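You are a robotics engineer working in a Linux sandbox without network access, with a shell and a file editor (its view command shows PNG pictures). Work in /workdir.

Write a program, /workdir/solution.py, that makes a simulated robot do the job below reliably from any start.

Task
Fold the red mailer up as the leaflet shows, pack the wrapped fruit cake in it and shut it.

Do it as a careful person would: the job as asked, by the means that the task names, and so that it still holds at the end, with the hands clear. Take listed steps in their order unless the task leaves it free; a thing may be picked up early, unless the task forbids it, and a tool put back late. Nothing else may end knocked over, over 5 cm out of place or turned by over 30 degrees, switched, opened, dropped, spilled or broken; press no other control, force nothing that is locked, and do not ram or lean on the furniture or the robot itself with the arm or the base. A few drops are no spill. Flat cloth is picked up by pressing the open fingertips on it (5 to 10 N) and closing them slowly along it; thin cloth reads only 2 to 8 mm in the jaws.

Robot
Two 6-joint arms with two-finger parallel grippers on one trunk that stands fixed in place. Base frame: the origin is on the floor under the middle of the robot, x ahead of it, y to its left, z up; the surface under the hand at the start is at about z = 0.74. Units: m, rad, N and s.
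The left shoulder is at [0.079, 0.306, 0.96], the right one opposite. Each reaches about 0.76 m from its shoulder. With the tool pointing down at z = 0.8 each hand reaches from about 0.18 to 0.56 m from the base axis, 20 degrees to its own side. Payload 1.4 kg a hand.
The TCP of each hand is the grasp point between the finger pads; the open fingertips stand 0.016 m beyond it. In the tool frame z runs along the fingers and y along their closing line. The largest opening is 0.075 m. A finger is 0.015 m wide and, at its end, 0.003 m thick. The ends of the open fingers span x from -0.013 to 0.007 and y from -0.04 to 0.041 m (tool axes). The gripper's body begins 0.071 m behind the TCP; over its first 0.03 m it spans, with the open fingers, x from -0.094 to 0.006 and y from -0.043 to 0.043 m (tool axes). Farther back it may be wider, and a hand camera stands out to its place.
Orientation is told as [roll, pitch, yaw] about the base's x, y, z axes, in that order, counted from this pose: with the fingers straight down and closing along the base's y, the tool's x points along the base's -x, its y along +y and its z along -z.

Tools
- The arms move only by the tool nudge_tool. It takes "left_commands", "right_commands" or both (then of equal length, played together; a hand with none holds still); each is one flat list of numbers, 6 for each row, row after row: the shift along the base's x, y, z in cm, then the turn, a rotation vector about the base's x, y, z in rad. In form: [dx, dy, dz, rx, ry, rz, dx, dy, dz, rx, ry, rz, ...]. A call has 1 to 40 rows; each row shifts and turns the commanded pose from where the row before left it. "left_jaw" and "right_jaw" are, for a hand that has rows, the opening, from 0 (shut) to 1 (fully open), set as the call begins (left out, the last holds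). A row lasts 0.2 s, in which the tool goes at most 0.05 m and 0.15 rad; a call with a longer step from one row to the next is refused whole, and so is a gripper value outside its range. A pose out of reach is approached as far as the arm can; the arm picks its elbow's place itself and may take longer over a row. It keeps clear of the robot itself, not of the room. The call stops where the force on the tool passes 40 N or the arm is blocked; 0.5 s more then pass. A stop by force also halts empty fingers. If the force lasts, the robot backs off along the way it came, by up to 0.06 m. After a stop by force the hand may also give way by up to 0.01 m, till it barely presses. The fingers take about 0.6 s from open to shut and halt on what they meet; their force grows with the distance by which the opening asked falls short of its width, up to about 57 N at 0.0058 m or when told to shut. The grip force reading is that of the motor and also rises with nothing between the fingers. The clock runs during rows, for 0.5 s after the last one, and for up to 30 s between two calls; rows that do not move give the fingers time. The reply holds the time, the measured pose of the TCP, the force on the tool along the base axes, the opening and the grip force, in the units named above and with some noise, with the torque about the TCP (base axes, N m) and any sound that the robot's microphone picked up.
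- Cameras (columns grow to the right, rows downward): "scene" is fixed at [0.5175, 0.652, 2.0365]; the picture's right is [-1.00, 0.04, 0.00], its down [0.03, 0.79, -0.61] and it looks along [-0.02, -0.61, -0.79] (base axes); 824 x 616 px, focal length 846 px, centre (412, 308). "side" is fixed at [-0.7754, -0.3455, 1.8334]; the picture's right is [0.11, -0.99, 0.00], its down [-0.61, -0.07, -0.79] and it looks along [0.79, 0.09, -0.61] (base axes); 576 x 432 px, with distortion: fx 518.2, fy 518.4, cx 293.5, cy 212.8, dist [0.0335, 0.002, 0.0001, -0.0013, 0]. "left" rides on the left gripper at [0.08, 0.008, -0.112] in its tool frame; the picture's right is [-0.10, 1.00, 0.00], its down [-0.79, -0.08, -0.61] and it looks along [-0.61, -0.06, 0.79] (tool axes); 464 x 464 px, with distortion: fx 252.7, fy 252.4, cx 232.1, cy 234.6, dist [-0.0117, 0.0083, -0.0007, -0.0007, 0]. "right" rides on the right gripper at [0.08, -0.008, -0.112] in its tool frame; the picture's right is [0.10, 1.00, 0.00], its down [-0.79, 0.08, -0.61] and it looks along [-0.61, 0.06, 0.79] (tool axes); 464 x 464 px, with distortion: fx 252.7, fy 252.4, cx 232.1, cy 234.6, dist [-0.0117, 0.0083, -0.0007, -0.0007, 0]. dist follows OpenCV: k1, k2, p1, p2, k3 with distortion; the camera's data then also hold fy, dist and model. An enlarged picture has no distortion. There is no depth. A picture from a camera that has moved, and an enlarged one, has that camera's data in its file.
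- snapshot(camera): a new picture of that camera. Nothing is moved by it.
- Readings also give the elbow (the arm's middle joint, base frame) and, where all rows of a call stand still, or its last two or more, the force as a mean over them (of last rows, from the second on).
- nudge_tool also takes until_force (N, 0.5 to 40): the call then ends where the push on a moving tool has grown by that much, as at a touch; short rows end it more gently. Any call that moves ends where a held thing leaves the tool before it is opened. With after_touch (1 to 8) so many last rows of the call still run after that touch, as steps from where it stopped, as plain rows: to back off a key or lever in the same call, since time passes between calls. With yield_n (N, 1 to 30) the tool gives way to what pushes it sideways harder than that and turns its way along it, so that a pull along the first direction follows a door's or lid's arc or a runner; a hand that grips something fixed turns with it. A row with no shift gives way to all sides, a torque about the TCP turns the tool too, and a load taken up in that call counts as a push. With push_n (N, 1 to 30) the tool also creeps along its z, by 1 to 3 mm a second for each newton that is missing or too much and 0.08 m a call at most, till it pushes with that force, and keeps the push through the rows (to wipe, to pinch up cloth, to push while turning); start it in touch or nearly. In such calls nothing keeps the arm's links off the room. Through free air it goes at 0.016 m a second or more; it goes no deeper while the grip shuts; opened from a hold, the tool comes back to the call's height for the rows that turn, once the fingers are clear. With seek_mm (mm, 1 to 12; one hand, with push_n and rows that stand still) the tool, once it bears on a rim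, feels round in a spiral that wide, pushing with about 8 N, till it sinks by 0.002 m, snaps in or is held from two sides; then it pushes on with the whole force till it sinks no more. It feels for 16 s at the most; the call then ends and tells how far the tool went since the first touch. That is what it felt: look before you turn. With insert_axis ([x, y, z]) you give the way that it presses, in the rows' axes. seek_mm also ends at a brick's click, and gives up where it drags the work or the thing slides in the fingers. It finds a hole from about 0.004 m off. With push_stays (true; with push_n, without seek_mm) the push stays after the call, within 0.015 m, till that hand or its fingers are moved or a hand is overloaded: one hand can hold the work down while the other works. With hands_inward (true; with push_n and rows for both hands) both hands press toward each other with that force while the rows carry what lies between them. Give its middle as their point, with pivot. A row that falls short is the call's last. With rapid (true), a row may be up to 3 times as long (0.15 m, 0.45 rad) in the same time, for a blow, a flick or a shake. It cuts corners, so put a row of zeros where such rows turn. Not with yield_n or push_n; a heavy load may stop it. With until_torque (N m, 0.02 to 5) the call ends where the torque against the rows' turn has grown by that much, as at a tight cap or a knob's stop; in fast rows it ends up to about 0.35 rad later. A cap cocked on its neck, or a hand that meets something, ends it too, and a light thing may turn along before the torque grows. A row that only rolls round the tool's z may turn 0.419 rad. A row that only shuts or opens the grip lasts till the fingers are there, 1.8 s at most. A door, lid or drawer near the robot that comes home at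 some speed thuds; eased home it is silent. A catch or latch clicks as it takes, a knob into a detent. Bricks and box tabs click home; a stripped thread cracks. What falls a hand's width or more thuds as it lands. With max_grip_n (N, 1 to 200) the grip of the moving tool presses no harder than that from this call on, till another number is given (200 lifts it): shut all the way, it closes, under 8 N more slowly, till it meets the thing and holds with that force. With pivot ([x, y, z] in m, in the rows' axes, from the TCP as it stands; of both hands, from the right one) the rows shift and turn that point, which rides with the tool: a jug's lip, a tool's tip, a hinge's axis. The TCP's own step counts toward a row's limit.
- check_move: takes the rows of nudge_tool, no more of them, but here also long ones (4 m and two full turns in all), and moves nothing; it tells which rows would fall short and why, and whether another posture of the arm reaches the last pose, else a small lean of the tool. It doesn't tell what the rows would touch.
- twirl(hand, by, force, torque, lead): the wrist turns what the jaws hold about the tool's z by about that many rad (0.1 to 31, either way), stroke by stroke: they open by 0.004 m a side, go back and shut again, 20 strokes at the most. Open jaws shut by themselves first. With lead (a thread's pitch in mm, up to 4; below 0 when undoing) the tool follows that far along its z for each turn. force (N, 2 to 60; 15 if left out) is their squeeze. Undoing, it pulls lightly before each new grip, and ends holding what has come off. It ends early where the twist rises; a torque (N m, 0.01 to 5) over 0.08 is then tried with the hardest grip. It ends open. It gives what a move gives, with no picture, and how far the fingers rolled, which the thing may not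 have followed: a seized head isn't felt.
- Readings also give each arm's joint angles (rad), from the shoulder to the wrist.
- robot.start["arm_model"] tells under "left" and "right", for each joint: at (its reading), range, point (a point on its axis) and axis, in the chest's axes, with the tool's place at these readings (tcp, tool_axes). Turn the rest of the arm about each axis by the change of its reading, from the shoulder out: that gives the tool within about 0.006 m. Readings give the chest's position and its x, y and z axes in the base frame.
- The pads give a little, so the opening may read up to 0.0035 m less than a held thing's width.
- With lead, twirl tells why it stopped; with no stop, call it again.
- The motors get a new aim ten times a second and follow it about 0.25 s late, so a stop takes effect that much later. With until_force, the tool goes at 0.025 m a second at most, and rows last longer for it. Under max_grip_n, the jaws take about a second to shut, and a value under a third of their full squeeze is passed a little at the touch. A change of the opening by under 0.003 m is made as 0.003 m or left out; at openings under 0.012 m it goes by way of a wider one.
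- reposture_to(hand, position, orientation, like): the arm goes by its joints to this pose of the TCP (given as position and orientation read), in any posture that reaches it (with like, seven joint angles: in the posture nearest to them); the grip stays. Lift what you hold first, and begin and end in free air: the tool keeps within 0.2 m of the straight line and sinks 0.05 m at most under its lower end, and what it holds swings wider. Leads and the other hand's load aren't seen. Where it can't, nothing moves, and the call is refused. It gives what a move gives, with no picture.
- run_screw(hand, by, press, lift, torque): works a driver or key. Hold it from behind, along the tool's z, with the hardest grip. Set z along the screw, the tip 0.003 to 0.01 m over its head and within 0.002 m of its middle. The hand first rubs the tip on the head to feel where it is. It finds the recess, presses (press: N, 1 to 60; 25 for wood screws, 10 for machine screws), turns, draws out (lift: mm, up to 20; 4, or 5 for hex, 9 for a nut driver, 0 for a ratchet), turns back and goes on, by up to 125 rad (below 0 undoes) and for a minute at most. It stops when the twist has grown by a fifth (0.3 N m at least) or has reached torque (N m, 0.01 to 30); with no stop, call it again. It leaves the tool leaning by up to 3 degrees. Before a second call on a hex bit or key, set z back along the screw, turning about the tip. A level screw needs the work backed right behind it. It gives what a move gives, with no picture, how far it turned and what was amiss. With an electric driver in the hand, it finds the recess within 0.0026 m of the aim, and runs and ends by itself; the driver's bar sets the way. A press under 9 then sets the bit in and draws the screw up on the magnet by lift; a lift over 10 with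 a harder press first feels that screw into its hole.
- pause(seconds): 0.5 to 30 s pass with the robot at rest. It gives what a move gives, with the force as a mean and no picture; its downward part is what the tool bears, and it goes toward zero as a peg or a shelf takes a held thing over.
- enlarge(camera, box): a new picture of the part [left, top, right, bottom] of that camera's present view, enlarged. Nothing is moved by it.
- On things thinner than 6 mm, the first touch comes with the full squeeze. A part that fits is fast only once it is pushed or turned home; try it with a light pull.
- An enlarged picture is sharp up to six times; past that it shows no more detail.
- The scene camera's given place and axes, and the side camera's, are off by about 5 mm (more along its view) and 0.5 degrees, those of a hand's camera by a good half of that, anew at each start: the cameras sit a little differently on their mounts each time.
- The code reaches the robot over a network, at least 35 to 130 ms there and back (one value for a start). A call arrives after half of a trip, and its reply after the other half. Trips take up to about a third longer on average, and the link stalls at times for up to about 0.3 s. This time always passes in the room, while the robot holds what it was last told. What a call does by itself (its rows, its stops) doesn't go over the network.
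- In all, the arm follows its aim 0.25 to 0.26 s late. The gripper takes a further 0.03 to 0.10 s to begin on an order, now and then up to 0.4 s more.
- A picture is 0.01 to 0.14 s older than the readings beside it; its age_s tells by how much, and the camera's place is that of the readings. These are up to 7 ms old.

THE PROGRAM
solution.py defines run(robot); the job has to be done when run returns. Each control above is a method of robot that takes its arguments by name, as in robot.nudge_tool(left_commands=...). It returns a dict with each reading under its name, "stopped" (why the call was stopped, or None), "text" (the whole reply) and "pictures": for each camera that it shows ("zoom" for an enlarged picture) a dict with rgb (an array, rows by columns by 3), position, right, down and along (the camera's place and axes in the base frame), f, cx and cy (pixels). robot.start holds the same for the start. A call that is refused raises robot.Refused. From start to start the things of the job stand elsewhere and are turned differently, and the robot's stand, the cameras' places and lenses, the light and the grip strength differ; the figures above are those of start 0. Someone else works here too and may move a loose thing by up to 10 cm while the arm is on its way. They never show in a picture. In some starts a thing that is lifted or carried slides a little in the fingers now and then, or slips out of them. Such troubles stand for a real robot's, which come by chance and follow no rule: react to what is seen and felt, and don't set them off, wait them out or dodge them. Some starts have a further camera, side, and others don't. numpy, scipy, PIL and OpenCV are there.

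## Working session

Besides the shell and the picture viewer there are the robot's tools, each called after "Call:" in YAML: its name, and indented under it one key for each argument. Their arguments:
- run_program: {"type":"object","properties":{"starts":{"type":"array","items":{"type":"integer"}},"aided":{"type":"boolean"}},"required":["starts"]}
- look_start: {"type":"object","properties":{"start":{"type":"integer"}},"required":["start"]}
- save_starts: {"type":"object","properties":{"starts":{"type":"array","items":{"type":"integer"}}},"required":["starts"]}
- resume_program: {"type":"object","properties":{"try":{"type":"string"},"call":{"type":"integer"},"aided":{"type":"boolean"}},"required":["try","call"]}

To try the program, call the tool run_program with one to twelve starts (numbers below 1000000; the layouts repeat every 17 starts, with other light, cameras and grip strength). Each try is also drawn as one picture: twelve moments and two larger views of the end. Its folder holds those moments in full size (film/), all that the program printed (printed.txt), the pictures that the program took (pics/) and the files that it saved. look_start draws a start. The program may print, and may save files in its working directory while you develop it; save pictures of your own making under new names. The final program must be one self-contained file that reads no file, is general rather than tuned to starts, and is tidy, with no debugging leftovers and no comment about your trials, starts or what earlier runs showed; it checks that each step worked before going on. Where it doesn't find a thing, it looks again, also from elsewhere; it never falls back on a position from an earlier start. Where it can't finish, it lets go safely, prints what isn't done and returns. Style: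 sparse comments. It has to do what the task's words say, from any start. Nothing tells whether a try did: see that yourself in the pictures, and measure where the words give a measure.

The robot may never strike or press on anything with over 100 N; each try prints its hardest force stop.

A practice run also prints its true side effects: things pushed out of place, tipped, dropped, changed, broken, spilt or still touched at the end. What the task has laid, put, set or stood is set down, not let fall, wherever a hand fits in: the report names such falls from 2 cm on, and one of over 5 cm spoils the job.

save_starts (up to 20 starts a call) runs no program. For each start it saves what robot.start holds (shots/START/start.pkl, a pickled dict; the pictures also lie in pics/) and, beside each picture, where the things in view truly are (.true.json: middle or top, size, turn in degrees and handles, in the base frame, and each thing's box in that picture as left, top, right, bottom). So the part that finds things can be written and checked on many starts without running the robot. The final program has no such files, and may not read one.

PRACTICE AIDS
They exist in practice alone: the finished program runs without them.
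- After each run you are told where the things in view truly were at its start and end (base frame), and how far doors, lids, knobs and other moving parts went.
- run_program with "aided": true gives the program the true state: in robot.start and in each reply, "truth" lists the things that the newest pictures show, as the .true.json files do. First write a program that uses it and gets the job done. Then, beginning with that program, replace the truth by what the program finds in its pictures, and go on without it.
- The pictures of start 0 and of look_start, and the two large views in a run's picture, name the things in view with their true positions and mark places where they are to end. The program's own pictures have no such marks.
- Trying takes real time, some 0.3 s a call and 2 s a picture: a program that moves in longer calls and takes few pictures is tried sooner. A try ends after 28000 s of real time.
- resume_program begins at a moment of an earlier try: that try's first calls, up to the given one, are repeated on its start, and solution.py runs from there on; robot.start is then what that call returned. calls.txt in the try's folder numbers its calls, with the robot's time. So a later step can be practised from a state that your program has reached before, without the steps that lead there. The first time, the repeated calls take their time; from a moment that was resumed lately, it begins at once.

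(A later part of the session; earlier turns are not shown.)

```bash
cd /workdir && cat p2.py p4.py j1.py
```

```text
BLANK = mailer_faces({})
AROUND_BLANK = symmetric([(-150, 60), (-150, 130), (-115, 190), (-85, 215), (-40, 265), (40, 265), (85, 215), (125, 185),
                          (200, 175), (255, 130), (315, 100), (325, 30)])


def dots(faces):
    """Some points well inside the faces."""
    return np.vstack([0.7 * face[::8] + 0.3 * face.mean(0) for face in faces[::2]])


BLANK_PATTERN = [('mailer', dots(BLANK)), ('beside', level(spaced(AROUND_BLANK, 40), 0))]


def search(views, pattern, centre, reach, steps):
    """The pose around a centre at which the points of a pattern best fall on their colours, and its score."""
    xs, ys, yaws = (c + np.arange(-r, r + 1, s) for c, r, s in zip(centre, reach, steps))
    spots = level(np.stack(np.meshgrid(xs, ys), -1).reshape(-1, 2), TABLE)
    found = []
    for yaw in yaws:
        scores = np.min([sum(view.vote(colour, spots[:, None] + points @ turn(Z, yaw).T).mean(1) for view in views)
                         for colour, points in pattern], 0)
        found.append((scores.max(), (*spots[scores.argmax(), :2], yaw)))
    score, pose = max(found)
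    return np.array(pose, float), score


def sight_blank(view, pose):
    """Where the camera truly stands in the frame of the flat card, or None."""
    def placed(x):
        return turn(Z, pose[2]) @ rot(np.radians(x[3:])), np.r_[pose[:2], TABLE] + x[:3]

    def shape(x):
        R, t = placed(x)
        return [face @ R.T + t for face in BLANK]

    x, good, count = fit([view], 'mailer', shape, np.zeros(6), [25, 25, 15, 4, 4, 4])
    wrong, right = view.mismatch('mailer', shape(x))
    sight_blank.info = good, count, wrong, right
    if good < max(100, 0.7 * count) or wrong > 0.02 * right:
        return None
    R, t = placed(x)
    return (view.position - t) @ R, R.T @ view.axes


def fingertip_pixels(view):
    """Where the ends of the open fingers should show."""
    tip, R = view.arm.pose(view.joints)
    return view.project(tip + np.array([(5.5, s * 39, 0) for s in SIDES]) @ R.T)


def find_fingertips(views, half=44):
    """Where they do show: the topmost points that stay dark in all pictures."""
    bright = np.max([view.colours().max(2) for view in views], 0)
    tips = []
    for u, v in fingertip_pixels(views[0]).astype(int) - half:
        window = bright[v:v + 2 * half, u:u + 2 * half]
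        labels = ndimage.label(window < np.percentile(window, [3, 50]).mean())[0]
        rows, columns = np.nonzero(labels == np.bincount(labels[-1], labels[-1] > 0).argmax())
        top = rows < rows.min() + 6
        tips.append((u + columns[top].mean(), v + rows[top].mean() - 3.5))
    return np.array(tips)


def calibrate(arms, sightings, fingertips, poses):
    """Fits the arms' errors and the card's poses to the sightings and to the fingertips' pixels."""
    count = 2 * len(ARM_ERRORS)

    def errors(x, tolerance):
        for arm, values in zip(arms, x[:count].reshape(2, -1)):
            arm.correct(values)
        found = []
        for view, place, axes, index in sightings:
            pose, ray = x[count:].reshape(-1, 3)[index], axes @ (0, -0.39, 0.92)
            sight = -ray * place[2] / ray[2]
            view.place()
            R = view.axes @ axes.T
            found.append(np.r_[(view.position + R @ sight * (0.992 + view.arm.depth) - laid(place + sight, pose)) / 1.1,
                               np.degrees(rotvec(R @ turn(Z, -pose[2]))) / 0.25])
        for view, pixels in fingertips:
            view.place()
            found.append((fingertip_pixels(view) - pixels).ravel() / 1.2)
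        return np.concatenate([x[:count]] + [e / (1 + e @ e / 30) ** tolerance for e in found])

    x = np.concatenate([arm.errors for arm in arms] + list(poses))
    for tolerance in (0.25, 0.5):
        x = least_squares(errors, x, ftol=1e-3, max_nfev=20, args=(tolerance,)).x
    calibrate.left = errors(x, 0)[count:]
    return x[count:].reshape(-1, 3)


def cake_dots(xs):
    return np.array([(x, y, 37) for x in xs for y in (-16, -5, 5, 16)], float)


CAKE_PATTERN = [('cream', cake_dots((-60, -45))), ('green', cake_dots((-13, 13))), ('cream', cake_dots((45, 60)))]
ROCKED = {'floor': 30, 'back': 30}


def aligned(pose, other):
    """The cake's pose with its ends named as in another."""
    return np.r_[pose[:2], other[2] + (pose[2] - other[2] + 90) % 180 - 90]


def find_cake(views, centre, reach):
    """The pose of the cake on the table within reach of a centre, or None; near views count most."""
    def shape(x):
        return [laid(face, x) for face in CAKE]

    found = []
    for view in views:
        guess, score = search([view], CAKE_PATTERN, centre, (*reach, 90), (11, 11, 15))
        if score > 0.3:
            pose, good, count = fit([view], 'cake', shape, guess, (15, 15, 10))
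            wrong, right = view.mismatch('cake', shape(pose))
            if count > 45 and (good > 0.6 * count or wrong < 0.15 * right):
                found.append((right, pose))
    if not found:
        return None
    best = max(found, key=lambda one: one[0])[1]
    weights, poses = zip(*((weight, aligned(pose, best)) for weight, pose in found if np.linalg.norm((pose - best)[:2]) < 40))
    return np.average(poses, 0, weights)


def fit_mailer(views, pose, angles, loose):
    """The mailer's pose and folds nearest to a guess, after the share of its pixels that they do not explain."""
    def shape(x):
        return [laid(face, x) for face in mailer_faces(dict(zip(PANELS, x[3:])))]

    spread = [10, 10, 5, *(20 if name in loose else 0.01 if name == 'floor' else 3 for name in PANELS)]
    x = fit(views, 'mailer', shape, [*pose, *(angles[name] for name in PANELS)], spread)[0]
    wrong, right = np.sum([view.mismatch('mailer', shape(x)) for view in views], 0)
    found = dict(zip(PANELS, x[3:]))
    return wrong / (wrong + right + 1), x[:3], {**found, 'back': max(found['back'], found['floor'])}


def find_mailer(views, pose, angles, outcome, reach=130):
    """Fits the folds that a step should have left, unless those before it fit clearly better; searches if neither does."""
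    def fitted(start):
        found = fit_mailer(views, start, {**angles, **outcome}, outcome)
        for possible, changes in ((outcome, {}), (angles['back'] < 50 < angles['front'], ROCKED)):
            if possible and found[0] > 0.001:
                rival = fit_mailer(views, start, {**angles, **changes}, [*outcome, *changes])
                found = rival if rival[0] < 0.9 * found[0] - 0.001 else found
        return found

    angles = {**angles, 'floor': 0}
    found = fitted(pose)
    if found[0] > 0.03:
        pattern = [('mailer', dots(mailer_faces({**angles, **outcome})))]
        found = min(found, fitted(search(views, pattern, pose, (reach, reach, 40), (13, 13, 8))[0]), key=lambda one: one[0])
    return found


OVERVIEW = [{LEFT: ((390, 300, 320), (195, 30, 195)), RIGHT: ((360, -170, 320), (180, 22, 180))},
            {LEFT: ((360, 130, 320), (180, 22, 180)), RIGHT: ((410, -220, 320), (170, 38, 170))}]
AROUND = {LEFT: [(199, 25, 149), (111, 35, 111), (89, 35, 159), (67, 35, 137)],
          RIGHT: [(177, 22, 177), (199, 35, 129), (243, 35, 173), (89, 35, 159)]}
CLOSE = [((0, 190, 150), (170, 8, 90)), ((-10, 70, 120), (180, 24, 180)), ((-30, 30, 150), (90, 0, 90)), ((-20, 90, 130), (90, 28, 100)),
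         ((-20, 20, 170), (235, 14, 130)), ((50, 110, 150), (215, 42, 115)), ((110, 90, 130), (150, 35, 125))]


class Eyes:
    """Takes the hand cameras' pictures, and calibrates the arms on the flat card."""

    def __init__(self, robot, rig):
        self.robot, self.rig = robot, rig
        self.views, self.sightings, self.fingertips, self.poses = [], [], [], []

    def view(self, side):
        picture = self.robot.snapshot(camera=NAME[side])['pictures'][NAME[side]]
        return View(picture, self.rig.arms[side], self.rig.opening(side))

    def views_from(self, poses):
        self.rig.move({side: [pose] for side, pose in poses.items()}, hold=2)
        for side in poses:
            self.rig.trim(side)
        return [self.view(side) for side in poses]

    def sight(self, views):
        """Calibrates anew with these pictures of the flat card, and tells how many showed it well."""
        pose, before = self.poses[-1], len(self.sightings)
        for view in views:
            found = sight_blank(view, pose) or sight_blank(view, search([view], BLANK_PATTERN, pose, (150, 150, 16), (15, 15, 4))[0])
            self.sightings += [(view, *found, len(self.poses) - 1)] if found else []
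        self.poses = list(calibrate(list(self.rig.arms.values()), self.sightings, self.fingertips, self.poses))
        for view in self.views:
            view.place()
        self.rig.aim_here()
        return len(self.sightings) - before

    def facing(self, side, target, R, height=295):
        """A pose over the free middle of the table from which the camera has the target in its open field."""
        eye, sight = R @ self.rig.arms[side].eye, R @ (-0.24, 0, 0.97)
        x, y, _ = np.r_[target[:2], 0] + sight * (height + eye[2]) / sight[2] - eye
        return at(side, np.clip(x, 300, 450), np.clip(side * y, -110, 260), height), R

    def circle(self, target):
        """Pictures of a spot on the table from all around."""
        rig, views = self.rig, []
        rig.set_frame(BASE)
        for side in SIDES[::-1]:
            stand_aside(rig, -side)
            for axes in AROUND[side]:
                pose = self.facing(side, target, hand(side, *axes))
                views += self.views_from({side: pose}) if rig.reaches(side, pose) else []
        return views

    def overview(self):
        self.rig.set_frame(BASE)
        return [view for poses in OVERVIEW for view in self.views_from({s: (point, hand(s, *axes)) for s, (point, axes) in poses.items()})]

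    def spot_blank(self, views):
        guesses = [(*search([view], BLANK_PATTERN, (450, 0, 0), (250, 400, 180), (25, 25, 8)), view) for view in views]
        return next(([pose] for pose, _, view in sorted(guesses, key=lambda guess: -guess[1]) if sight_blank(view, pose)), [])

    def survey(self):
        """Looks over the table and finds the flat card."""
        rig = self.rig
        self.views = [View(self.robot.start['pictures'][NAME[s]], rig.arms[s], rig.opening(s)) for s in SIDES]
        rig.move({s: [((max(rig.aim[s][0][0], 345), rig.aim[s][0][1], 315), hand(s, 180, 24, 180))] for s in SIDES}, jaws=JAWS)
        self.views += self.overview()
        self.poses = self.spot_blank(self.views) or self.spot_blank(self.circle((400, -100)))
        if not self.poses:
            raise Trouble('the flat mailer was not found')
        self.sight(self.views)
        self.views += self.circle(laid(50 * X, self.poses[0]))
        for arm in rig.arms.values():
            own = [view for view in self.views if view.arm is arm]
            self.fingertips.append((own[0], find_fingertips(own)))
        self.sight([view for view in self.views if all(view is not old[0] for old in self.sightings)])

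    def study(self, pose, home):
        """Calibrates on the flat card in the postures that the work will need."""
        rig = self.rig
        rig.set_frame(home)
        views = self.views_from({s: ready(s) for s in SIDES})
        for side in SIDES:
            rig.go(-side, ready(-side, True))
            for point, axes in CLOSE:
                views += self.views_from({side: (at(side, *point), hand(side, *axes))})
            rig.go(side, ready(side, True))
        self.poses.append(pose)
        if self.sight(views) < len(views) / 2:
            raise Trouble('the flat mailer was not seen well enough')


LOST = 0.3


class Job:
    """Takes the leaflet's steps in their order, and looks after each whether it worked."""

    def __init__(self, robot):
        self.rig = Hands(robot, robot.start)
        self.eyes = Eyes(robot, self.rig)
        self.pose = self.cake = self.first_cake = self.room = self.views = None
        self.packed = False

    def withdraw(self):
        """Brings the hands to their ready poses, first the one that is farther over."""
        rig = self.rig
        rig.set_frame(np.clip(self.pose, (375, -130, -8), (430, 95, 8)))
        for side in sorted(SIDES, key=lambda s: s * rig.aim[s][0][1]):
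            rig.go(side, ready(side, self.packed))
        return self.eyes.views_from({s: ready(s, self.packed) for s in SIDES})

    def back_off(self):
        """Frees both hands after a mishap."""
        rig = self.rig
        for side in SIDES:
            if rig.opening(side) > 0.5:
                with suppress(Trouble):
                    rig.grip(side, min(rig.opening(side) + 20, JAWS))
        for side in sorted(SIDES, key=lambda s: -rig.aim[s][0][2]):
            if rig.aim[side][0][2] < 200:
                with suppress(Trouble):
                    point, R, _ = rig.aim[side]
                    rig.go(side, (point - 50 * R[:, 2] + 10 * Z, R), step=15)
                with suppress(Trouble):
                    point = rig.aim[side][0]
                    rig.go(side, (np.r_[point[:2], max(point[2], 130)], None), step=15, hold=3)

    def look(self, outcome={}):
        """Finds the mailer and its folds anew, and makes its frame that of the hands."""
        rig, views = self.rig, self.withdraw()
        for pose in (behind, before):
            views += self.eyes.views_from({s: pose(s) for s in SIDES})
            rig.move({s: [ready(s, self.packed)] for s in SIDES})
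        doubt, pose, angles = find_mailer(views, self.pose, rig.angles, outcome)
        if doubt > LOST:
            doubt, pose, angles = find_mailer(self.eyes.overview(), self.pose, rig.angles, outcome, 260)
            self.withdraw()
        if doubt > LOST:
            raise Trouble('the mailer was lost from sight')
        self.pose, rig.angles, self.views = pose, angles, views
        seen = None if self.packed else find_cake(views, self.cake, (120, 120))
        if seen is not None and np.linalg.norm((seen - self.cake)[:2]) > 15:
            self.cake = seen
        rig.set_frame(self.pose)

    def look_for_cake(self, views):
        for pictures in (lambda: views, self.eyes.overview, lambda: self.eyes.circle((620, 50))):
            seen = find_cake(pictures(), (550, 0, 0), (300, 500))
            if seen is not None:
                self.cake = seen
                return
        raise Trouble('the cake was not found')

    def holds_cake(self):
        """Whether the last look showed the cake lying along the mailer's floor."""
        seen = find_cake(self.views, self.pose + (0, 0, 90), (33, 33))
        if seen is None:
            return False
        corners = (level(placed(CAKE_OUTLINE, seen)[0] - self.pose[:2], 0) @ turn(Z, self.pose[2]))[:, :2]
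        return bool((np.abs(corners) < (68, 108)).all())

    def map_room(self):
        things = self.eyes.poses[0], self.first_cake
        self.room = Room(*table_votes(self.eyes.views, *things), *things)

    def reach_cake(self, ways):
        """Comes over the cake until it is seen to lie still; tells the first hand and way that are in reach, or None."""
        rig, sides = self.rig, SIDES
        for attempt in range(6):
            rig.set_frame(self.cake)
            side, path = next(((s, path) for s, path in ways() if s in sides and rig.reaches(s, *path)), (None, None))
            if not side:
                if attempt:
                    rig.go(sides[0], over(rig.aim[sides[0]][:2], 70))
                return None
            if not attempt:
                stand_aside(rig, -side)
                rig.go(side, over(path[0], 85), jaws=JAWS)
            sides, seen = [side], find_cake(self.eyes.views_from({side: path[0]}), self.cake, (110, 110))
            if seen is None:
                rig.go(side, over(path[0], 85))
                self.look_for_cake(self.withdraw())
                raise Trouble('the cake was not where it had been')
            seen = aligned(seen, self.cake)
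            still, self.cake = np.abs(seen - self.cake).max() < 4, seen
            if still:
                rig.set_frame(self.cake)
                return side, path[1:]
        raise Trouble('the cake does not lie still')

    def park_cake(self, needed, later):
        rig = self.rig
        packer, goal = self.room.parking(self.cake, needed, later, {s: rig.arms[s].points[0] for s in SIDES})
        if found := self.reach_cake(lambda: grasps((packer, -packer), CAKE_GRASPS[2:])):
            side, (grasp,) = found
            grip_cake(rig, side, grasp)
            self.cake = shift_cake(rig, side, grasp, self.cake, goal)
            return
        for ways, fetch in FETCHES:
            if found := self.reach_cake(lambda: ways(rig)):
                fetch(rig, *found)
                return self.look_for_cake(self.withdraw())
        raise Trouble('the cake lies out of reach')

    def packing_grasps(self, pose):
        side = LEFT if (self.cake - pose) @ heading(pose[2] + 90) > 0 else RIGHT
        return grasps([side], CAKE_GRASPS[:4])

    def pack_cake(self):
        rig = self.rig
        found = self.reach_cake(lambda: self.packing_grasps(self.pose))
        if not found:
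            tray = self.room.needed(self.pose, {'pack': self.pose})
            return self.park_cake(tray, tray)
        side, (grasp,) = found
        grip_cake(rig, side, grasp)
        rig.set_frame(self.pose)
        lay_cake(rig, side)

    def succeeds(self, action, *arguments):
        try:
            action(*arguments)
            return True
        except Trouble as trouble:
            print(f'Trying again: {trouble}')
            self.back_off()
            return False

    def try_to(self, action, *arguments, outcome={}):
        self.succeeds(action, *arguments)
        if not any(self.succeeds(self.look, outcome) for _ in range(3)):
            raise Trouble('the mailer could not be seen')

    def in_the_way(self, needed, margin):
        return not self.packed and needed(placed(CAKE_OUTLINE, self.cake)).min() < margin

    def slide(self, goal):
        route = self.room.route(self.pose, goal)
        self.pose = carry(self.rig, route) if self.rig.angles['front'] > 60 else drag(self.rig, self.room, route)

    def ground(self, stage):
        """Clearance from the ground that is needed for a stage, and from that needed later on."""
        room, stages = self.room, ['edge', 'flat'] if stage == 'edge' else [stage]
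        return room.needed(self.pose, {name: room.goals[name] for name in stages}), room.needed(room.home, {'work': room.home})

    def arrange(self, stage):
        """Gets the cake out of the way and the mailer to where the stage needs it."""
        room, margin = self.room, 12
        for _ in range(12):
            if room.suits(stage, self.pose) and not self.in_the_way(room.needed(self.pose, {stage: self.pose}), margin):
                return
            needed, later = self.ground(stage)
            if self.in_the_way(needed, margin):
                self.try_to(self.park_cake, needed, later)
                margin -= 5
            else:
                self.try_to(self.slide, room.goals[stage])
        raise Trouble('the mailer and the cake could not be put in place')

    def fetch_cake(self):
        """Brings a far cake within reach while no lid stands before it."""
        for _ in range(5):
            self.rig.set_frame(self.cake)
            if any(self.rig.reaches(side, *path) for side, path in self.packing_grasps(self.room.home)):
                return
            self.try_to(self.park_cake, *self.ground('edge'))

    def fold(self, what, stage, least, outcome, action, *arguments):
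        """Repeats an action until the folds that it is to make are seen to stand."""
        for _ in range(4):
            if all(self.rig.angles[name] >= angle for name, angle in least.items()):
                return
            if stage:
                self.arrange(stage)
            self.try_to(action, self.rig, *arguments, outcome=outcome)
        if any(self.rig.angles[name] < angle for name, angle in least.items()):
            raise Trouble(f'{what} would not stay folded')

    def set_out(self):
        eyes = self.eyes
        eyes.survey()
        self.pose = eyes.poses[0]
        self.look_for_cake(eyes.views)
        self.first_cake = self.cake
        self.map_room()
        self.withdraw()
        self.arrange('edge')
        self.fetch_cake()
        eyes.study(self.pose, self.room.home)
        self.pose = eyes.poses[-1]
        self.map_room()
        self.look()

    def raise_ends(self):
        edge = self.room.edge
        self.fold('the front wall', 'edge', {'front': 72}, {'front': 84, ('front ear', LEFT): -5, ('front ear', RIGHT): -5}, fold_front_wall, edge, 156)
        self.fold('the back wall', 'flat', {'back': 22}, {'back': 31, 'front': 78}, break_back_crease, self.room.near)
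        self.fold('the back wall', None, {'back': 72}, {'back': 88, ('back ear', LEFT): -13, ('back ear', RIGHT): -13}, crease_back_wall, edge, 150)
        self.fold('the front wall', None, {'front': 62}, {'front': 84}, fold_front_wall, edge, 156)

    def turn_in_ears(self):
        for wall in ('back', 'front'):
            for side in SIDES:
                ear = f'{wall} ear', side
                self.fold('an ear', 'work', {ear: 60}, {ear: 87, wall: 72}, fold_ear, side, wall, self.room.edge, 160 if wall == 'back' else 155)

    def lock_sides(self):
        sides = self.room.edge, -self.room.edge
        for side in sides:
            self.fold('a side wall', 'work', {('outer', side): 22}, {('outer', side): 33, 'front': 83}, crease_side, side)
        for side in sides:
            locked = {('outer', side): 90, ('rim', side): 81, ('inner', side): 98, ('front ear', side): 90, ('back ear', side): 90, 'front': 89, 'back': 89}
            self.fold('a side wall', 'work', {('outer', side): 82}, locked, roll_side, side)

    def pack(self):
        for _ in range(7):
            self.try_to(self.pack_cake)
            self.packed = self.holds_cake()
            if self.packed:
                return
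        raise Trouble('the cake could not be packed')

    def shut(self):
        side = self.room.near
        for s in SIDES:
            self.fold('a lid wing', 'work', {('wing', s): 80}, {('wing', s): 90}, fold_wing, s, 152)
        self.fold('the tuck flap', 'work', {'flap': 50}, {'flap': 62, 'lid': -4}, crease_flap, side, 114)
        self.fold('the lid', None, {'lid': 35}, {'lid': 50}, crease_lid, side)
        self.fold('the lid', None, {'lid': 85, 'flap': 80}, {'lid': 90, 'flap': 90}, tuck_flap, side)


def run(robot):
    job = Job(robot)
    steps = [('finding the mailer and the cake', job.set_out), ('raising the front and back wall', job.raise_ends),
             ('turning in the ears', job.turn_in_ears), ('locking the side walls', job.lock_sides),
             ('packing the cake', job.pack), ('shutting the lid', job.shut)]
    try:
        while steps:
            steps[0][1]()
            steps.pop(0)
        print('The cake is packed and the mailer is shut.')
    except (Trouble, robot.Refused) as trouble:
        job.back_off()
        print(f'Stopped, as {trouble}. Not done: {", ".join(name for name, _ in steps)}.')
```

```bash
cd /workdir && cat f2.py; cat mk.py b.sh x1.py
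```

```text
def ready(side, wide=False):
    """A pose clear of the mailer at every stage, from which the camera sees it."""
    if wide:
        return at(side, 25, 215, 275), hand(side, 90, 40, 112)
    return at(side, 25, 178, 275), hand(side, 90, 26, 120)


def before(side):
    """A pose from which the camera sees the mailer from the robot's side."""
    return at(side, -60, 150, 200), hand(side, 165, 14, 150)


def behind(side):
    """A pose from which the camera sees the front ears against the table."""
    return at(side, 115, 195, 275), hand(side, 62, 32, 125)


def stand_aside(rig, side):
    point, R = at(side, 370, 380, TABLE + 310), hand(side, 180, 25, 180)
    rig.go(side, ((point - rig.origin) @ rig.axes, rig.axes.T @ R))


BOOM, SHELF = np.array([100, 0, -127]), 205
DRAG_SPOTS = symmetric([(0, 75), (0, 140), (0, 208), (93, 70), (93, 133), (184, 0.1), (184, 70), (195, 120)])


def drag_hold(rig, side, track):
    """Tool axes with which a fingertip can follow a track, or None. It trails, since tip first it would dig in."""
    way = unit(track[-1] - track[0] + 0.01 * X)
    for lean in (0, 14, 28, 38):
        R = turn(np.cross(Z, way), 12) @ hand(side, 150, lean, 150)
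        if R[:, 2] @ way < 0.08 and (track + R @ BOOM)[:, 0].min() > SHELF and rig.reaches(side, *((point, R) for point in track)):
            return R
    return None


def drag(rig, room, route):
    """Slides the flat card along as much of a route as two fingertips far apart can follow."""
    rig.set_frame(BASE)
    for count in range(len(route), 1, -1):
        tracks = [level(track, CARD) for track in placed(DRAG_SPOTS, route[:count]).swapaxes(0, 1)
                  if room.depth(track).min() > 25 and room.clear(track).min() > 95 and track[:, 0].min() > 305]
        left, right = ([(track, R) for track in tracks if (R := drag_hold(rig, s, track)) is not None] for s in SIDES)
        pairs = [(a, b) for a in left for b in right if (a[0] - b[0])[:, 1].min() > 170]
        if pairs:
            break
    else:
        raise Trouble('the fingers find no hold on the flat mailer')
    holds = dict(zip(SIDES, max(pairs, key=lambda pair: np.linalg.norm(pair[0][0][0] - pair[1][0][0]))))
    rig.move({s: [(track[0] + 170 * Z, R), (track[0] + 50 * Z, R)] for s, (track, R) in holds.items()}, jaws=0)
    for s, (track, R) in holds.items():
        press(rig, s, track[0], R, 12)
    rig.move({s: [(np.r_[point[:2], rig.aim[s][0][2]], R, 5.5 * unit(way) - 12 * Z) for point, way in zip(track[1:], np.diff(track, axis=0))]
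              for s, (track, R) in holds.items()}, step=15, hold=2, tag='dragged')
    rig.move({s: [(point, R, -8 * Z), (point + 8 * Z, R), (point + 170 * Z, R)] for s, (point, R, _) in rig.aim.items()})
    return route[count - 1]


def moved(point, R, pose, start):
    """A hand's pose in the frame of a thing at its start, once it has gone with the thing to another pose."""
    spin = turn(Z, pose[2] - start[2])
    return np.r_[(pose - start)[:2], 0] @ turn(Z, start[2]) + spin @ point, spin @ R


def carry(rig, route):
    """Slides the mailer along a route by its standing front wall."""
    side = LEFT if route[:, 1].mean() > -10 else RIGHT
    stand_aside(rig, -side)
    grip, R = take_front(rig, side, 40, 10)
    rig.go(side, *[moved(grip, R, pose, route[0]) for pose in route[1:]], step=15, hold=2, tag='carried')
    let_go(rig, side)
    return route[-1]


CAKE_GRASPS = [(along * heading(end) + 20 * Z, hand(LEFT, end, lean, end))
               for along, lean in ((0, 26), (0, 36), (0, 44), (22, 44)) for end in (0, 180)]
CAKE_WEIGHT = 3.5 * Z


def over(grasp, height):
    point, R = grasp
    return point + height * (Z - R[:, 2] * (0.5, 0.5, 0)), R


def grasps(sides, poses):
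    """Ways to the cake, in its frame: a hand, and a path that begins where the camera has a last look."""
    return [(side, [over(pose, 45), pose]) for side in sides for pose in poses]


def bearings(rig):
    """For each hand, the nearer first: the quadrant of its shoulder in the cake's frame, the way to it, and a pose to look from."""
    for side in sorted(SIDES, key=lambda s: np.linalg.norm(rig.arms[s].points[0] - rig.origin)):
        shoulder = (rig.arms[side].points[0] - rig.origin) @ rig.axes * (1, 1, 0)
        signs = np.r_[np.sign(shoulder[:2]), 1]
        toward, back = unit(shoulder - signs * (50, 0, 0)), max(np.linalg.norm(shoulder) - 615, 70)
        yield side, signs, toward, (back * toward + (55 + back / 3) * Z, leaning(toward, 38))


def leaning(toward, lean):
    azimuth = np.degrees(np.arctan2(toward[1], toward[0]))
    return hand(LEFT, azimuth, lean, azimuth)


def draws(rig):
    """Ways to grip a far cake by its near end and to draw it nearer."""
    for along, lean in ((45, 44), (50, 50), (58, 55)):
        for side, signs, toward, looking in bearings(rig):
            point, R = signs * (along, 0, lean / 2), leaning(signs * X, lean)
            yield side, [looking, (point, R), (point + 80 * toward + 4 * Z, R)]


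def draw_cake(rig, side, path):
    rig.go(side, over(path[0], 35))
    grip_cake(rig, side, path[0])
    rig.go(side, path[1], step=8, hold=1, carrying=True, tag='drawn')
    leave_cake(rig, side)


def rakes(rig):
    """Ways for the shut fingers to rake a crosswise cake nearer by its far edge."""
    for along, lean in ((40, 45), (45, 50), (55, 55)):
        for side, signs, toward, looking in bearings(rig):
            start, R = signs * (along, -27.5, 30) - 18 * np.tan(np.radians(lean)) * toward, leaning(toward, lean)
            yield side, [looking, (start + 24 * Z + 10 * toward, R), (start, R), (start + signs * (0, 80, 0), R)]


def swings(rig):
    """Ways for the open fingers to straddle the near end of a slanting cake and to swing it round."""
    for lean in (48, 55):
        for side, signs, _, looking in bearings(rig):
            start, R = signs * (55, -1, lean / 2), leaning(signs * heading(18), lean)
            yield side, [looking, over((start, R), 28), (start, R), (start + signs * (-8, 55, 0), R)]


def shoves(rig):
    """Ways for the shut fingers to shove the near end of a crosswise cake round, where nothing else is in reach."""
    for lean in (46, 55):
        for side, signs, toward, looking in bearings(rig):
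            points = signs * [(100, 8, 36), (98, 4, 0), (78, 4, 0), (58, 26, 0), (30, 50, 0), (42, 66, 4)] + (lean - 28) * Z
            yield side, [looking, *((point, leaning(toward, lean)) for point in points)]


def rake_cake(rig, side, path, jaws=0):
    rig.go(side, over(path[0], 20), jaws=jaws)
    rig.go(side, *path, step=8, hold=1, tag='raked')
    rig.go(side, (path[-1][0] + 20 * Z, None), over(path[-1], 110))


def swing_cake(rig, side, path):
    rake_cake(rig, side, path, JAWS)


FETCHES = (draws, draw_cake), (rakes, rake_cake), (swings, swing_cake), (shoves, rake_cake)


def grip_cake(rig, side, grasp):
    rig.go(side, grasp, step=15, hold=1)
    rig.grip(side, 0, 5, hold=8)
    if not 30 < rig.opening(side) < 66:
        raise Trouble('the cake is not in the fingers')


def leave_cake(rig, side, opening=JAWS):
    rig.grip(side, opening, hold=3)
    rig.go(side, over(rig.aim[side][:2], 90), tag='left cake')


def shift_cake(rig, side, grasp, cake, goal):
    """Carries the gripped cake just over the table toward a goal, or as near to it as the arm can."""
    change, pulls = goal - cake, np.outer(range(0, 101, 10), np.r_[unit(rig.arms[side].points[0, :2] - goal[:2]), 0])

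    def within_reach(pose):
        return next((near for near in pose + pulls if rig.reaches(side, over(moved(*grasp, near, cake), 12))), None)

    ways = []
    for angle in (change[2] + 90) % 180 - 90 + np.array([0, 180, -180]):
        poses = (within_reach(cake + share * np.r_[change[:2], angle]) for share in np.linspace(0, 1, 13)[1:])
        ways.append([cake, *takewhile(lambda pose: pose is not None, poses)])
    way = max(ways, key=lambda poses: len(poses) - np.linalg.norm((poses[-1] - goal)[:2]) / 50)
    path = [moved(*grasp, pose, cake) for pose in way]
    rig.go(side, *[(point + 12 * Z, R, CAKE_WEIGHT) for point, R in path], step=15, carrying=True, tag='shifted')
    rig.go(side, path[-1], step=5, hold=1, carrying=True)
    leave_cake(rig, side)
    return way[-1]


def lay_cake(rig, side):
    """Carries the gripped cake round the lid, over the side wall and down on the mailer's floor."""
    grip, R, _ = rig.aim[side]
    down = turn(Y, -11) @ hand(side, 90, np.degrees(np.arccos(-R[2, 2])))
    spot, out = np.array([5, 0, CARD + 25.5]), max(side * grip[1], 250)
    way = [(grip + 15 * Z, R), (at(side, max(grip[0] - 60, 100), out, 35), R), (at(side, 40, 245, 35), R), (at(side, -15, 205, 112), down),
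           (spot + (-14, 0, 84), down)]
    rig.go(side, *[(*pose, CAKE_WEIGHT) for pose in way], step=22, hold=1, carrying=True, tag='over')
    rig.go(side, (spot + (-3, 0, 20), down, CAKE_WEIGHT), step=15, carrying=True, tag='in')
    rig.go(side, (spot, down), step=6, hold=1, carrying=True, tag='down')
    rig.grip(side, 64, hold=3)
    rig.go(side, (spot + (-16, 0, 110), down), tag='out')
import re
s=''.join(open(f+'.py').read() for f in 'k1 f1 p1 p2 p3 f2 p4 j1'.split())
s=re.sub(r", tag=(?:'[^']*'|str\(way\))",'',s)
s=re.sub(r"; rig\.say\([^\n;]*\)",'',s); s=s.replace('; st(rig, side)','')
s=re.sub(r"\n *(sight_blank\.info|calibrate\.left) = [^\n]*",'',s)
assert not re.search(r"tag=|\bst\(|\.say\(|open\(",s)
open('clean.py','w').write(s); compile(s,'clean','exec'); print(len(s.split('\n')),'lines; longest',max(map(len,s.split('\n'))))
cat k1.py f1.py p1.py p2.py p3.py f2.py p4.py j1.py dev.py "$@" > solution.py


def run(robot):
    job = Job(Spy(robot))
    play(robot, job, job.set_out, job.raise_ends, job.turn_in_ears, job.lock_sides, job.pack, job.shut)
```

```bash
cd /workdir && cat f1.py
```

```text
def sole(R, opening=0.0):
    """How far the lowest corner of the fingertips lies below their middle."""
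    return 6 * abs(R[2, 0]) + (opening / 2 + 3) * abs(R[2, 1])


def blend(x, knots, axes):
    """Tool axes part way along a list of them."""
    place = np.interp(x, knots, range(len(knots)))
    i = min(int(place), len(knots) - 2)
    return rot((place - i) * rotvec(axes[i + 1] @ axes[i].T)) @ axes[i]


def normal(panel, angles):
    return placement(panel, angles)[0][:, 2]


def press(rig, side, point, R, force):
    """Comes down on the card with shut fingers and keeps leaning on it."""
    point = point + sole(R) * Z
    rig.go(side, (point + 12 * Z, R))
    rig.go(side, (point - 3.5 * Z, R), step=4, hold=1, tag='touch')
    rig.go(side, (point - force / 7 * Z, R, -force * Z), hold=1, tag='press')
    if rig.tip(side)[0][2] < point[2] - 16:
        raise Trouble('a finger slid off the card')


def release(rig, side, height=110):
    point, R, _ = rig.aim[side]
    rig.go(side, (point + 5 * Z, R), (point + 18 * Z, R), (np.r_[point[:2], height], R))


def hold_flat(rig, side):
    R = hand(side, 170, 8)
    rig.go(side, (at(side, 0, 205, 100), R), (on('floor', at(side, 0, 205, 20), rig.angles), R), jaws=0)
    press(rig, side, at(side, 0, 205, CARD), R, 22)


def inside(side):
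    return hand(side, 180, 24, 180)


def hold_floor(rig, side):
    R = inside(side)
    rig.go(side, (at(side, -45, 130, 170), R), (at(side, -35, 62, 110), R), (at(side, -22, 62, 45), R), jaws=0)
    press(rig, side, at(side, -10, 62, CARD), R, 12)


def leave_floor(rig, side):
    point, R, _ = rig.aim[side]
    rig.go(side, (point + 5 * Z, R), (point + (-10, 0, 45), R), (point + (-25, 0, 110), R), (at(side, -45, 130, 170), R))


def hold_rim(rig, side):
    R = hand(side, 180, 34, 100)
    rig.go(side, (at(side, -30, 190, 170), R), (at(side, -20, 150, 130), R), (at(side, 0, 112, 90), R), jaws=0)
    press(rig, side, at(side, 0, 103, 66.5), R, 24)


def leave_rim(rig, side):
    point, R, _ = rig.aim[side]
    rig.go(side, (point, R), (point + 8 * Z, R), (at(side, 0, 112, 90), R), (at(side, -20, 150, 130), R), (at(side, -30, 190, 170), R))


def take_front(rig, side, y, lean=0, force=35):
    """Grips the standing front wall by its faces; a mailer that has rocked onto its lid is set level."""
    def grasp(floor, reach):
        angles = {**rig.angles, 'floor': floor}
        return on('front', at(side, -61.5 - reach, y, 1.5), angles), turn(Y, floor + angles['front'] - 90) @ hand(side, 90, lean)

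    rocked = rig.angles['floor']
    above, R = grasp(rocked, 85)
    rig.go(side, (above + 50 * Z, R), (above, R), jaws=32)
    rig.go(side, grasp(rocked, 24), hold=1)
    rig.grip(side, 0, force)
    if not 0.5 < rig.opening(side) < 6:
        raise Trouble('the front wall is not in the fingers')
    if rocked > 4:
        rig.go(side, grasp(rocked / 2, 24), grasp(0, 24), step=15)
    return grasp(0, 24)


def let_go(rig, side, opening=28, lift=75):
    point, R, _ = rig.aim[side]
    rig.go(side, (point, R))
    rig.grip(side, opening)
    rig.go(side, (point - lift * R[:, 2], R), tag='let go')


def on_front(side, angle, force=4.2):
    """A fingertip on the free edge of the front wall, later on its outside."""
    angles = {'front': angle}
    along, _, square = placement('front', angles)[0].T
    if angle < 90:
        point = on('front', at(side, -124, 78, 0), angles) - (np.interp(angle, [30, 70], [-1, 4]), 0, np.interp(angle, [30, 70], [20, 14]))
    else:
        point = on('front', at(side, -112, 78, -4), angles)
    R = turn(Y, np.interp(angle, [30, 70], [-20, 0])) @ hand(side, 90, 25)
    return point, R, force * (square + along * np.interp(angle, [15, 70], [1.8, 0]))


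def fold_front_wall(rig, side, top):
    """Lifts the wall by the corner that juts over the table's edge, and bends it far past upright."""
    first = max(rig.angles['front'], 0)
    start, R, _ = on_front(side, first, 0)
    holding = hand(-side, 180, 25)
    rig.move({-side: [(at(side, 20, 15, 70), holding)], side: [(at(side, -135, 88, 100), R)]}, jaws=0)
    press(rig, -side, at(side, 20, 15, CARD), holding, 20)
    rig.go(side, (start + at(side, -14, 6, 40), R), (start + at(side, -12, 6, 0), R), step=20)
    rig.go(side, *[(start, R, force * X) for force in np.linspace(0, 7 if first < 20 else 1, 5)], step=4, hold=1, tag='edge')
    angles = np.r_[np.linspace(3, 60, 16), np.linspace(70, top, 12)]
    rig.go(side, *[on_front(side, a, np.interp(a, [120, 156], [4.2, 7.5])) for a in angles if a > first], tag='arc')
    rig.wait(10)
    rig.go(side, *[on_front(side, a, f) for a, f in ((148, 3), (140, 2), (125, 1.5), (110, 1), (95, 0), (80, 0))], tag='off')
    rig.move({s: [(rig.aim[s][0] + 5 * Z, None), (np.r_[rig.aim[s][0][:2], 110], None)] for s in SIDES}, tag='front done')


def behind_lid(side, angle, moment=1.0, x=None):
    """A fingertip on the outside of the lid, bending the back wall to this angle."""
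    x = x or np.interp(angle, [20, 80, 95, 112], [280, 262, 258, 232])
    angles = {'back': angle, 'lid': min(moment, 1) * np.interp(x, [124, 260], [0, 11])}
    point = on('lid', at(side, x, 55, np.interp(angle, [20, 80, 112], [-20, -14, -3])), angles)
    axes = [hand(side, *way) for way in ((218, 56, 133), (160, 50, 115), (105, 14, 70), (120, 10, 150))]
    return point, blend(angle, [50, 90, 115, 145], axes), moment * 270 / (x - 61.5) * normal('lid', angles)


def beside_lid(side, angle, y=175):
    point, R, _ = behind_lid(side, angle, 0)
    return at(side, point[0], y, point[2]), R


def break_back_crease(rig, side):
    """One hand pins the back wall, the other swings the floor up by the front wall; let down again, the lid stands off the table."""
    grip, R = take_front(rig, side, 50, 25)
    pinning, hinge, foot = hand(-side, 90, 26, 120), np.array([61.5, 0, 1.5]), np.array([-61.5, 0, 1.5])
    rig.go(-side, (at(-side, 95, 75, 110), pinning), jaws=0)
    press(rig, -side, at(-side, 95, 55, CARD), pinning, 24)

    def swung(angle, strain=0.0):
        floor, wall = turn(Y, angle), turn(Y, min(angle, 22))
        return hinge + floor @ (foot - hinge) + wall @ (grip - foot), wall @ R, 3 * strain * floor[:, 2]

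    rig.go(side, *[swung(a, 1) for a in np.linspace(6, 68, 9)], step=20, tag='swung')
    rig.wait(9)
    rig.go(side, *[swung(a) for a in (58, 47, 36)], step=20, tag='eased')
    rig.go(-side, (None, None), (rig.aim[-side][0] + 20 * Z, None), (at(-side, 85, 130, 150), pinning), tag='released')
    rig.go(side, *[swung(a) for a in (26, 15, 6, 0)], step=15, tag='lowered')
    let_go(rig, side, JAWS, 120)


def crease_back_wall(rig, side, top):
    start = min(rig.angles['back'] - 6, 75)
    hold_flat(rig, -side)
    rig.go(side, (at(side, 60, 215, 190), hand(side, 170, 40, 120)), beside_lid(side, start), jaws=0)
    rig.go(side, behind_lid(side, start, 0), tag='under')
    rig.go(side, *[behind_lid(side, a, np.interp(a, [start, 100], [0, 1])) for a in np.linspace(start, 122, 10)], tag='arc')
    slide = [behind_lid(side, 122, 0.8, x) for x in (200, 170, 140, 113)]
    rig.go(side, *slide, step=15, tag='slid')
    rig.go(side, *[behind_lid(side, a, np.interp(a, [122, 156], [0.9, 1.45]), 113) for a in np.linspace(126, top, 6)], tag='pressed')
    rig.wait(10)
    rig.go(side, *[behind_lid(side, a, 0.6, 113) for a in (top - 8, 136, 128)], *slide[::-1],
           *[behind_lid(side, a, np.interp(a, [90, 140], [0, 1])) for a in (122, 114, 106, 100, 94, 88, 82, 78)], tag='off')
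    rig.go(side, beside_lid(side, 78, 190))
    release(rig, -side)


def on_ear(side, wall, angles, angle, moment=1.0):
    """A fingertip on the outside of an ear, bending it to this angle. The back ear is pushed low, or its wall would give."""
    ear = (f'{wall} ear', side)
    angles = {**angles, ear: angle}
    if wall == 'back':
        R = blend(angle, [0, 70, 140], [hand(side, 200, 54, 108), hand(side, 208, 54, 118), hand(side, 222, 54, 138)])
        x, y = np.interp(angle, [40, 100], [73.5, 93.5]), np.interp(angle, [40, 100], [148, 141])
    else:
        angles[wall] += moment * np.interp(angle, [95, 145], [max(90 - angles[wall], 6), 0])
        R, x, y = hand(side, 242, 12, 125), np.interp(angle, [50, 110], [-88, -95.5]), 142
    return on(ear, at(side, x, y, -4), angles), R, moment * 2.3 * normal(ear, angles)


def fold_ear(rig, side, wall, edge, top):
    """A side panel that may jut over the table's edge is never pressed."""
    (hold_flat if side == edge else hold_floor)(rig, -side)
    start, R, _ = on_ear(side, wall, rig.angles, 0, 0)
    if wall == 'back':
        start = start + 32 * X
        way = [at(side, 30, 195, 110), at(side, start[0], 178, 70), at(side, start[0], 165, 25), start]
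    else:
        start = start - 36 * X
        way = [np.r_[start[:2], 100], start]
    rig.go(side, *[(point, R) for point in way], jaws=0, tag='at ear')
    rig.go(side, *[on_ear(side, wall, rig.angles, a, np.interp(a, [-10, 10], [0, 1])) for a in np.linspace(-10, top, 14)], tag='ear')
    rig.wait(10)
    path = [on_ear(side, wall, rig.angles, a, np.interp(a, [85, top], [0, 1])) for a in np.linspace(top - 10, 75, 6)]
    point, R, _ = path[-1]
    rig.go(side, *path, (point - 75 * R[:, 2], R), tag='off')
    (release if side == edge else leave_floor)(rig, -side)


def hold_upright(rig, side, y, lean, force):
    """Grips the front wall, sets it upright and presses the mailer down by it."""
    grip, R = take_front(rig, side, y, lean, 200)
    foot, upright = np.array([-61.5, 0, 1.5]), turn(Y, 90 - rig.angles['front'])
    grip, R = foot + upright @ (grip - foot), upright @ R
    rig.go(side, (grip, R, -force * Z), tag='upright')
    return grip, R


def crease_side(rig, side, top=64):
    """Rolls the mailer over the foot of a side wall, so that the table bends that wall up."""
    grip, R = hold_upright(rig, side, 68, -12, 4)
    hinge = at(side, 0, 108.2, 0)

    def rolled(angle, moment):
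        roll = turn(X, -side * angle)
        point = hinge + roll @ (grip - hinge)
        return point, roll @ R, np.r_[0, 0, -4, push(-4 * Z, hinge - point)[3] - side * 0.17 * moment, 0, 0]

    rig.go(side, *[rolled(a, 1) for a in np.linspace(8, top, 8)], tag='rolled')
    rig.wait(8)
    rig.go(side, *[rolled(a, a > 40) for a in np.linspace(top - 8, 0, 8)], (grip, R), tag='back')
    let_go(rig, side)


def over_wall(side):
    """The inner fingertip's way up a side panel and over the wall's top, with the force it needs."""
    for a in (25, 35, 47, 60, 75, 88):
        c, s, _ = heading(a)
        yield at(side, -8, 108 + 125 * c + np.interp(a, [25, 35, 60], [14, 0, 4]), 125 * s - 20), 1.3 * (a > 30) * at(side, 0, -1, c)
    for a in (0, 20, 40, 60, 80, 100, 115):
        c, s, _ = heading(a)
        yield at(side, -8, 106 - 41 * s + 3 * c, 66 + 41 * c + 3 * s), 3.7 * at(side, 0, -c, -s)


def square_back_wall(rig, side):
    """Folding the ears has opened the wall; while it leans, they stand too high for the inner wall to pass."""
    start = min(rig.angles['back'] - 10, 68)
    rig.go(side, (at(side, 0, 210, 190), hand(side, 170, 40, 120)), beside_lid(side, start), behind_lid(side, start, 0), jaws=0, tag='behind')
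    rig.go(side, *[behind_lid(side, a, 0.3) for a in (72, 84, 94)], hold=8, tag='squared')
    rig.go(side, behind_lid(side, 85, 0), step=8)
    rig.go(side, behind_lid(side, 72, 0), beside_lid(side, 72, 190), (at(side, 0, 230, 190), hand(side, 170, 40, 120)), tag='off')


def seat_tabs(rig, side):
    """Squeezes the double wall, then strokes it downward with a light grip until the tabs click into their slots."""
    R, before = inside(side), rig.clicks
    rig.go(side, (at(side, -8, 104, 19), R), jaws=0, hold=4, tag='squeeze'); st(rig, side)
    width = rig.opening(side)
    for tighter in (0.3, 0.8, 0, 1.3) * 2:
        rig.go(side, (at(side, -8, 105, 20), R), jaws=14, hold=3, tag='open'); st(rig, side)
        rig.grip(side, width - tighter); rig.say('again', [side]); st(rig, side)
        rig.go(side, (at(side, -8, 105, 11), R, -6 * Z), step=2, hold=2, tag='slide'); st(rig, side)
        if rig.clicks >= before + 2:
            return


def roll_side(rig, side):
    """Raises a side wall, rolls its inner wall over the ears and presses the tabs home."""
    grip, held = hold_upright(rig, -side, 62, 28, 12)
    square_back_wall(rig, side)
    R, half, path = inside(side), at(side, 0, 25.5, 0), []
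    for i, (point, force) in enumerate(over_wall(side)):
        lean = turn(X, -side * np.interp(i, [2, 6], [25, 0]))
        path.append((point + lean @ half, lean @ R, push(force, -lean @ half)))
    rig.go(side, (np.r_[path[0][0][:2], 150], path[0][1]), path[0], jaws=48, tag='outside')
    rig.go(side, *path[1:], step=20, tag='roll')
    for opening, z in ((44, 35), (37, 22), (29, 17)):
        rig.go(side, (at(side, -8, 110.5 - opening / 2, z), R), jaws=opening, tag='close')
    rig.go(-side, (grip, held), tag='eased')
    seat_tabs(rig, side)
    rig.go(side, (at(side, -8, 105, 12), R), (at(side, -8, 105, 85), R), jaws=26, tag='up')
    rig.grip(side, 0, hold=2)
    press(rig, side, at(side, -8, 103, 66.5), R, 22)
    rig.go(side, (None, None), (at(side, -8, 105, 90), R), (at(side, -25, 105, 120), R), (at(side, -45, 150, 170), R), tag='pressed')
    let_go(rig, -side)


def on_wing(side, angles, angle, moment=1.0):
    """A fingertip on the outside of a lid wing, bending it to this angle."""
    wing = ('wing', side)
    angles = {**angles, wing: angle, 'lid': angles['lid'] + 8 * moment * heading(angle)[0]}
    R = blend(angle, [0, 70], [hand(side, 228, 42, 122), hand(side, 232, 34, 122)])
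    return on(wing, at(side, 180, 139, -5), angles), R, moment * 3.5 * normal(wing, angles)


def fold_wing(rig, side, top):
    grip, held = take_front(rig, -side, 45, 25)
    rig.go(-side, (grip, held, -8 * Z), tag='holding')
    start, R, _ = on_wing(side, rig.angles, 0, 0)
    rig.go(side, (at(side, 10, 190, 140), R), (at(side, start[0] + 10, 172, 122), R), (start + 11 * X, R), jaws=0, tag='at wing')
    rig.go(side, *[on_wing(side, rig.angles, a, min(1, a / 12)) for a in np.linspace(0, top, 12)], tag='wing')
    rig.wait(8)
    path = [on_wing(side, rig.angles, a, np.interp(a, [85, top], [0, 1])) for a in np.linspace(top - 10, 70, 6)]
    rig.go(side, *path, (at(side, -20, 190, 150), None), tag='off')
    let_go(rig, -side)


def on_flap_edge(side, lid, flap, strain=0.0):
    """The tuck flap's free edge between the fingers."""
    angles = {'back': 90, 'lid': lid, 'flap': flap}
    into, across = -at(side, *heading(18)), -side * Z
    R = placement('flap', angles)[0] @ np.c_[np.cross(across, into), across, into]
    return on('flap', at(side, 268, 55, 1.5), angles), R, strain * np.r_[-3.6 * normal('lid', angles), -0.2 * Y]


def crease_flap(rig, side, top):
    hold_rim(rig, -side)
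    grip, R, _ = on_flap_edge(side, rig.angles['lid'], max(rig.angles['flap'], 20))
    rig.go(side, (at(side, -20, 130, 250), R), (grip - 45 * R[:, 2], R), jaws=64, tag='over flap')
    rig.go(side, (grip, R), hold=1)
    rig.grip(side, 0, 35)
    if not 0.5 < rig.opening(side) < 8:
        raise Trouble('the tuck flap is not in the fingers')
    rig.go(side, *[on_flap_edge(side, *way) for way in ((-5, 50, 0.6), (-12, 75, 1), (-24, 95, 1), (-36, top, 1))], hold=2, tag='creased')
    rig.wait(5)
    back = ((-27, 100, 0.6), (-15, 80, 0.2), (0, 62, -0.3), (12, 60, -0.3), (0, 60, 0))
    rig.go(side, *[on_flap_edge(side, *way) for way in back], step=20, tag='relaxed')
    rig.grip(side, 50)
    grip, R, _ = rig.aim[side]
    rig.go(side, (grip - 55 * R[:, 2], R), tag='let go')
    leave_rim(rig, -side)


def on_lid(side, angle, moment=1.0):
    """A fingertip on the outside of the lid."""
    angles = {'back': 90, 'lid': angle}
    point = on('lid', at(side, 226, -15, np.interp(angle, [0, 30], [-15, -4.5])), angles)
    return point, hand(side, 90, 32, 130), moment * 2.8 * normal('lid', angles)


def crease_lid(rig, side):
    hold_rim(rig, -side)
    first = rig.angles['lid'] - 5
    start, R, _ = on_lid(side, first, 0)
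    rig.go(side, (at(side, 20, 20, 255), R), (np.r_[start[:2] - (10, 0), 228], R), (start, R), jaws=0, tag='behind')
    rig.go(side, *[on_lid(side, a, np.clip(a / 10, 0, 1)) for a in np.linspace(first + 5, 85, 14)], step=25, tag='lid')
    rig.wait(8)
    rig.go(side, *[on_lid(side, a, 0) for a in (75, 60, 45, 35)], step=15, tag='eased')
    rig.go(side, (rig.aim[side][0] + 50 * Z, None))
    leave_rim(rig, -side)


def on_flap(side, lid, flap, strain=0.85, reach=31):
    """A fingertip on the outside of the tuck flap, with the force that holds flap and lid at these angles."""
    angles = {'back': 90, 'lid': lid, 'flap': flap}
    along, _, square = placement('flap', angles)[0].T
    bend = 5 * (flap - 57) / reach
    pull = (7 * (lid - 46) - bend * (reach + 119 * heading(flap)[0])) / 119
    return on('flap', at(side, 243.6 + reach, -15, -4.5), angles), hand(side, 90, 32, 130), strain * (bend * square + pull * along)


def tuck_flap(rig, side):
    """Bends the flap in behind the front wall, then presses the lid down."""
    hold_rim(rig, -side)
    start, R, _ = on_flap(side, rig.angles['lid'], rig.angles['flap'], 0)
    rig.go(side, (start + at(side, -8, 40, 80), R), (start + (-8, 0, 30), R), (start + (-4, 0, 10), R), jaws=0)
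    rig.go(side, (start, R), step=15, tag='on flap')
    spot, held, down = rig.aim[-side]
    for way in ((60, 70), (64, 80), (61, 90), (57, 100), (57, 108), (64, 108), (72, 105)):
        point, R, force = on_flap(side, *way)
        rig.move({side: [(point, R, force)], -side: [(spot, held, down[:3] - 0.5 * force[0] * X)]}, step=6, hold=1, tag=str(way))
    rig.move({side: [(point + (-3, 0, 0), R), (point + (-16, 0, 6), R)], -side: [(spot, held, down)]}, step=5, tag='eased')
    rig.go(side, ((-75, 0, 135), R), tag='off')
    rig.go(side, ((-35, 0, 135), R), ((-45, 0, 74), R, -2 * Z), step=10, tag='down')
    leave_rim(rig, -side)
    rig.go(side, ((-48, 0, 69), R, -8 * Z), step=5, tag='shut')
    rig.wait(10)
    rig.go(side, ((-48, 0, 74), R), ((-48, 0, 87), R), step=2, tag='eased')
    rig.go(side, (at(side, -70, 60, 160), R), tag='up')
```

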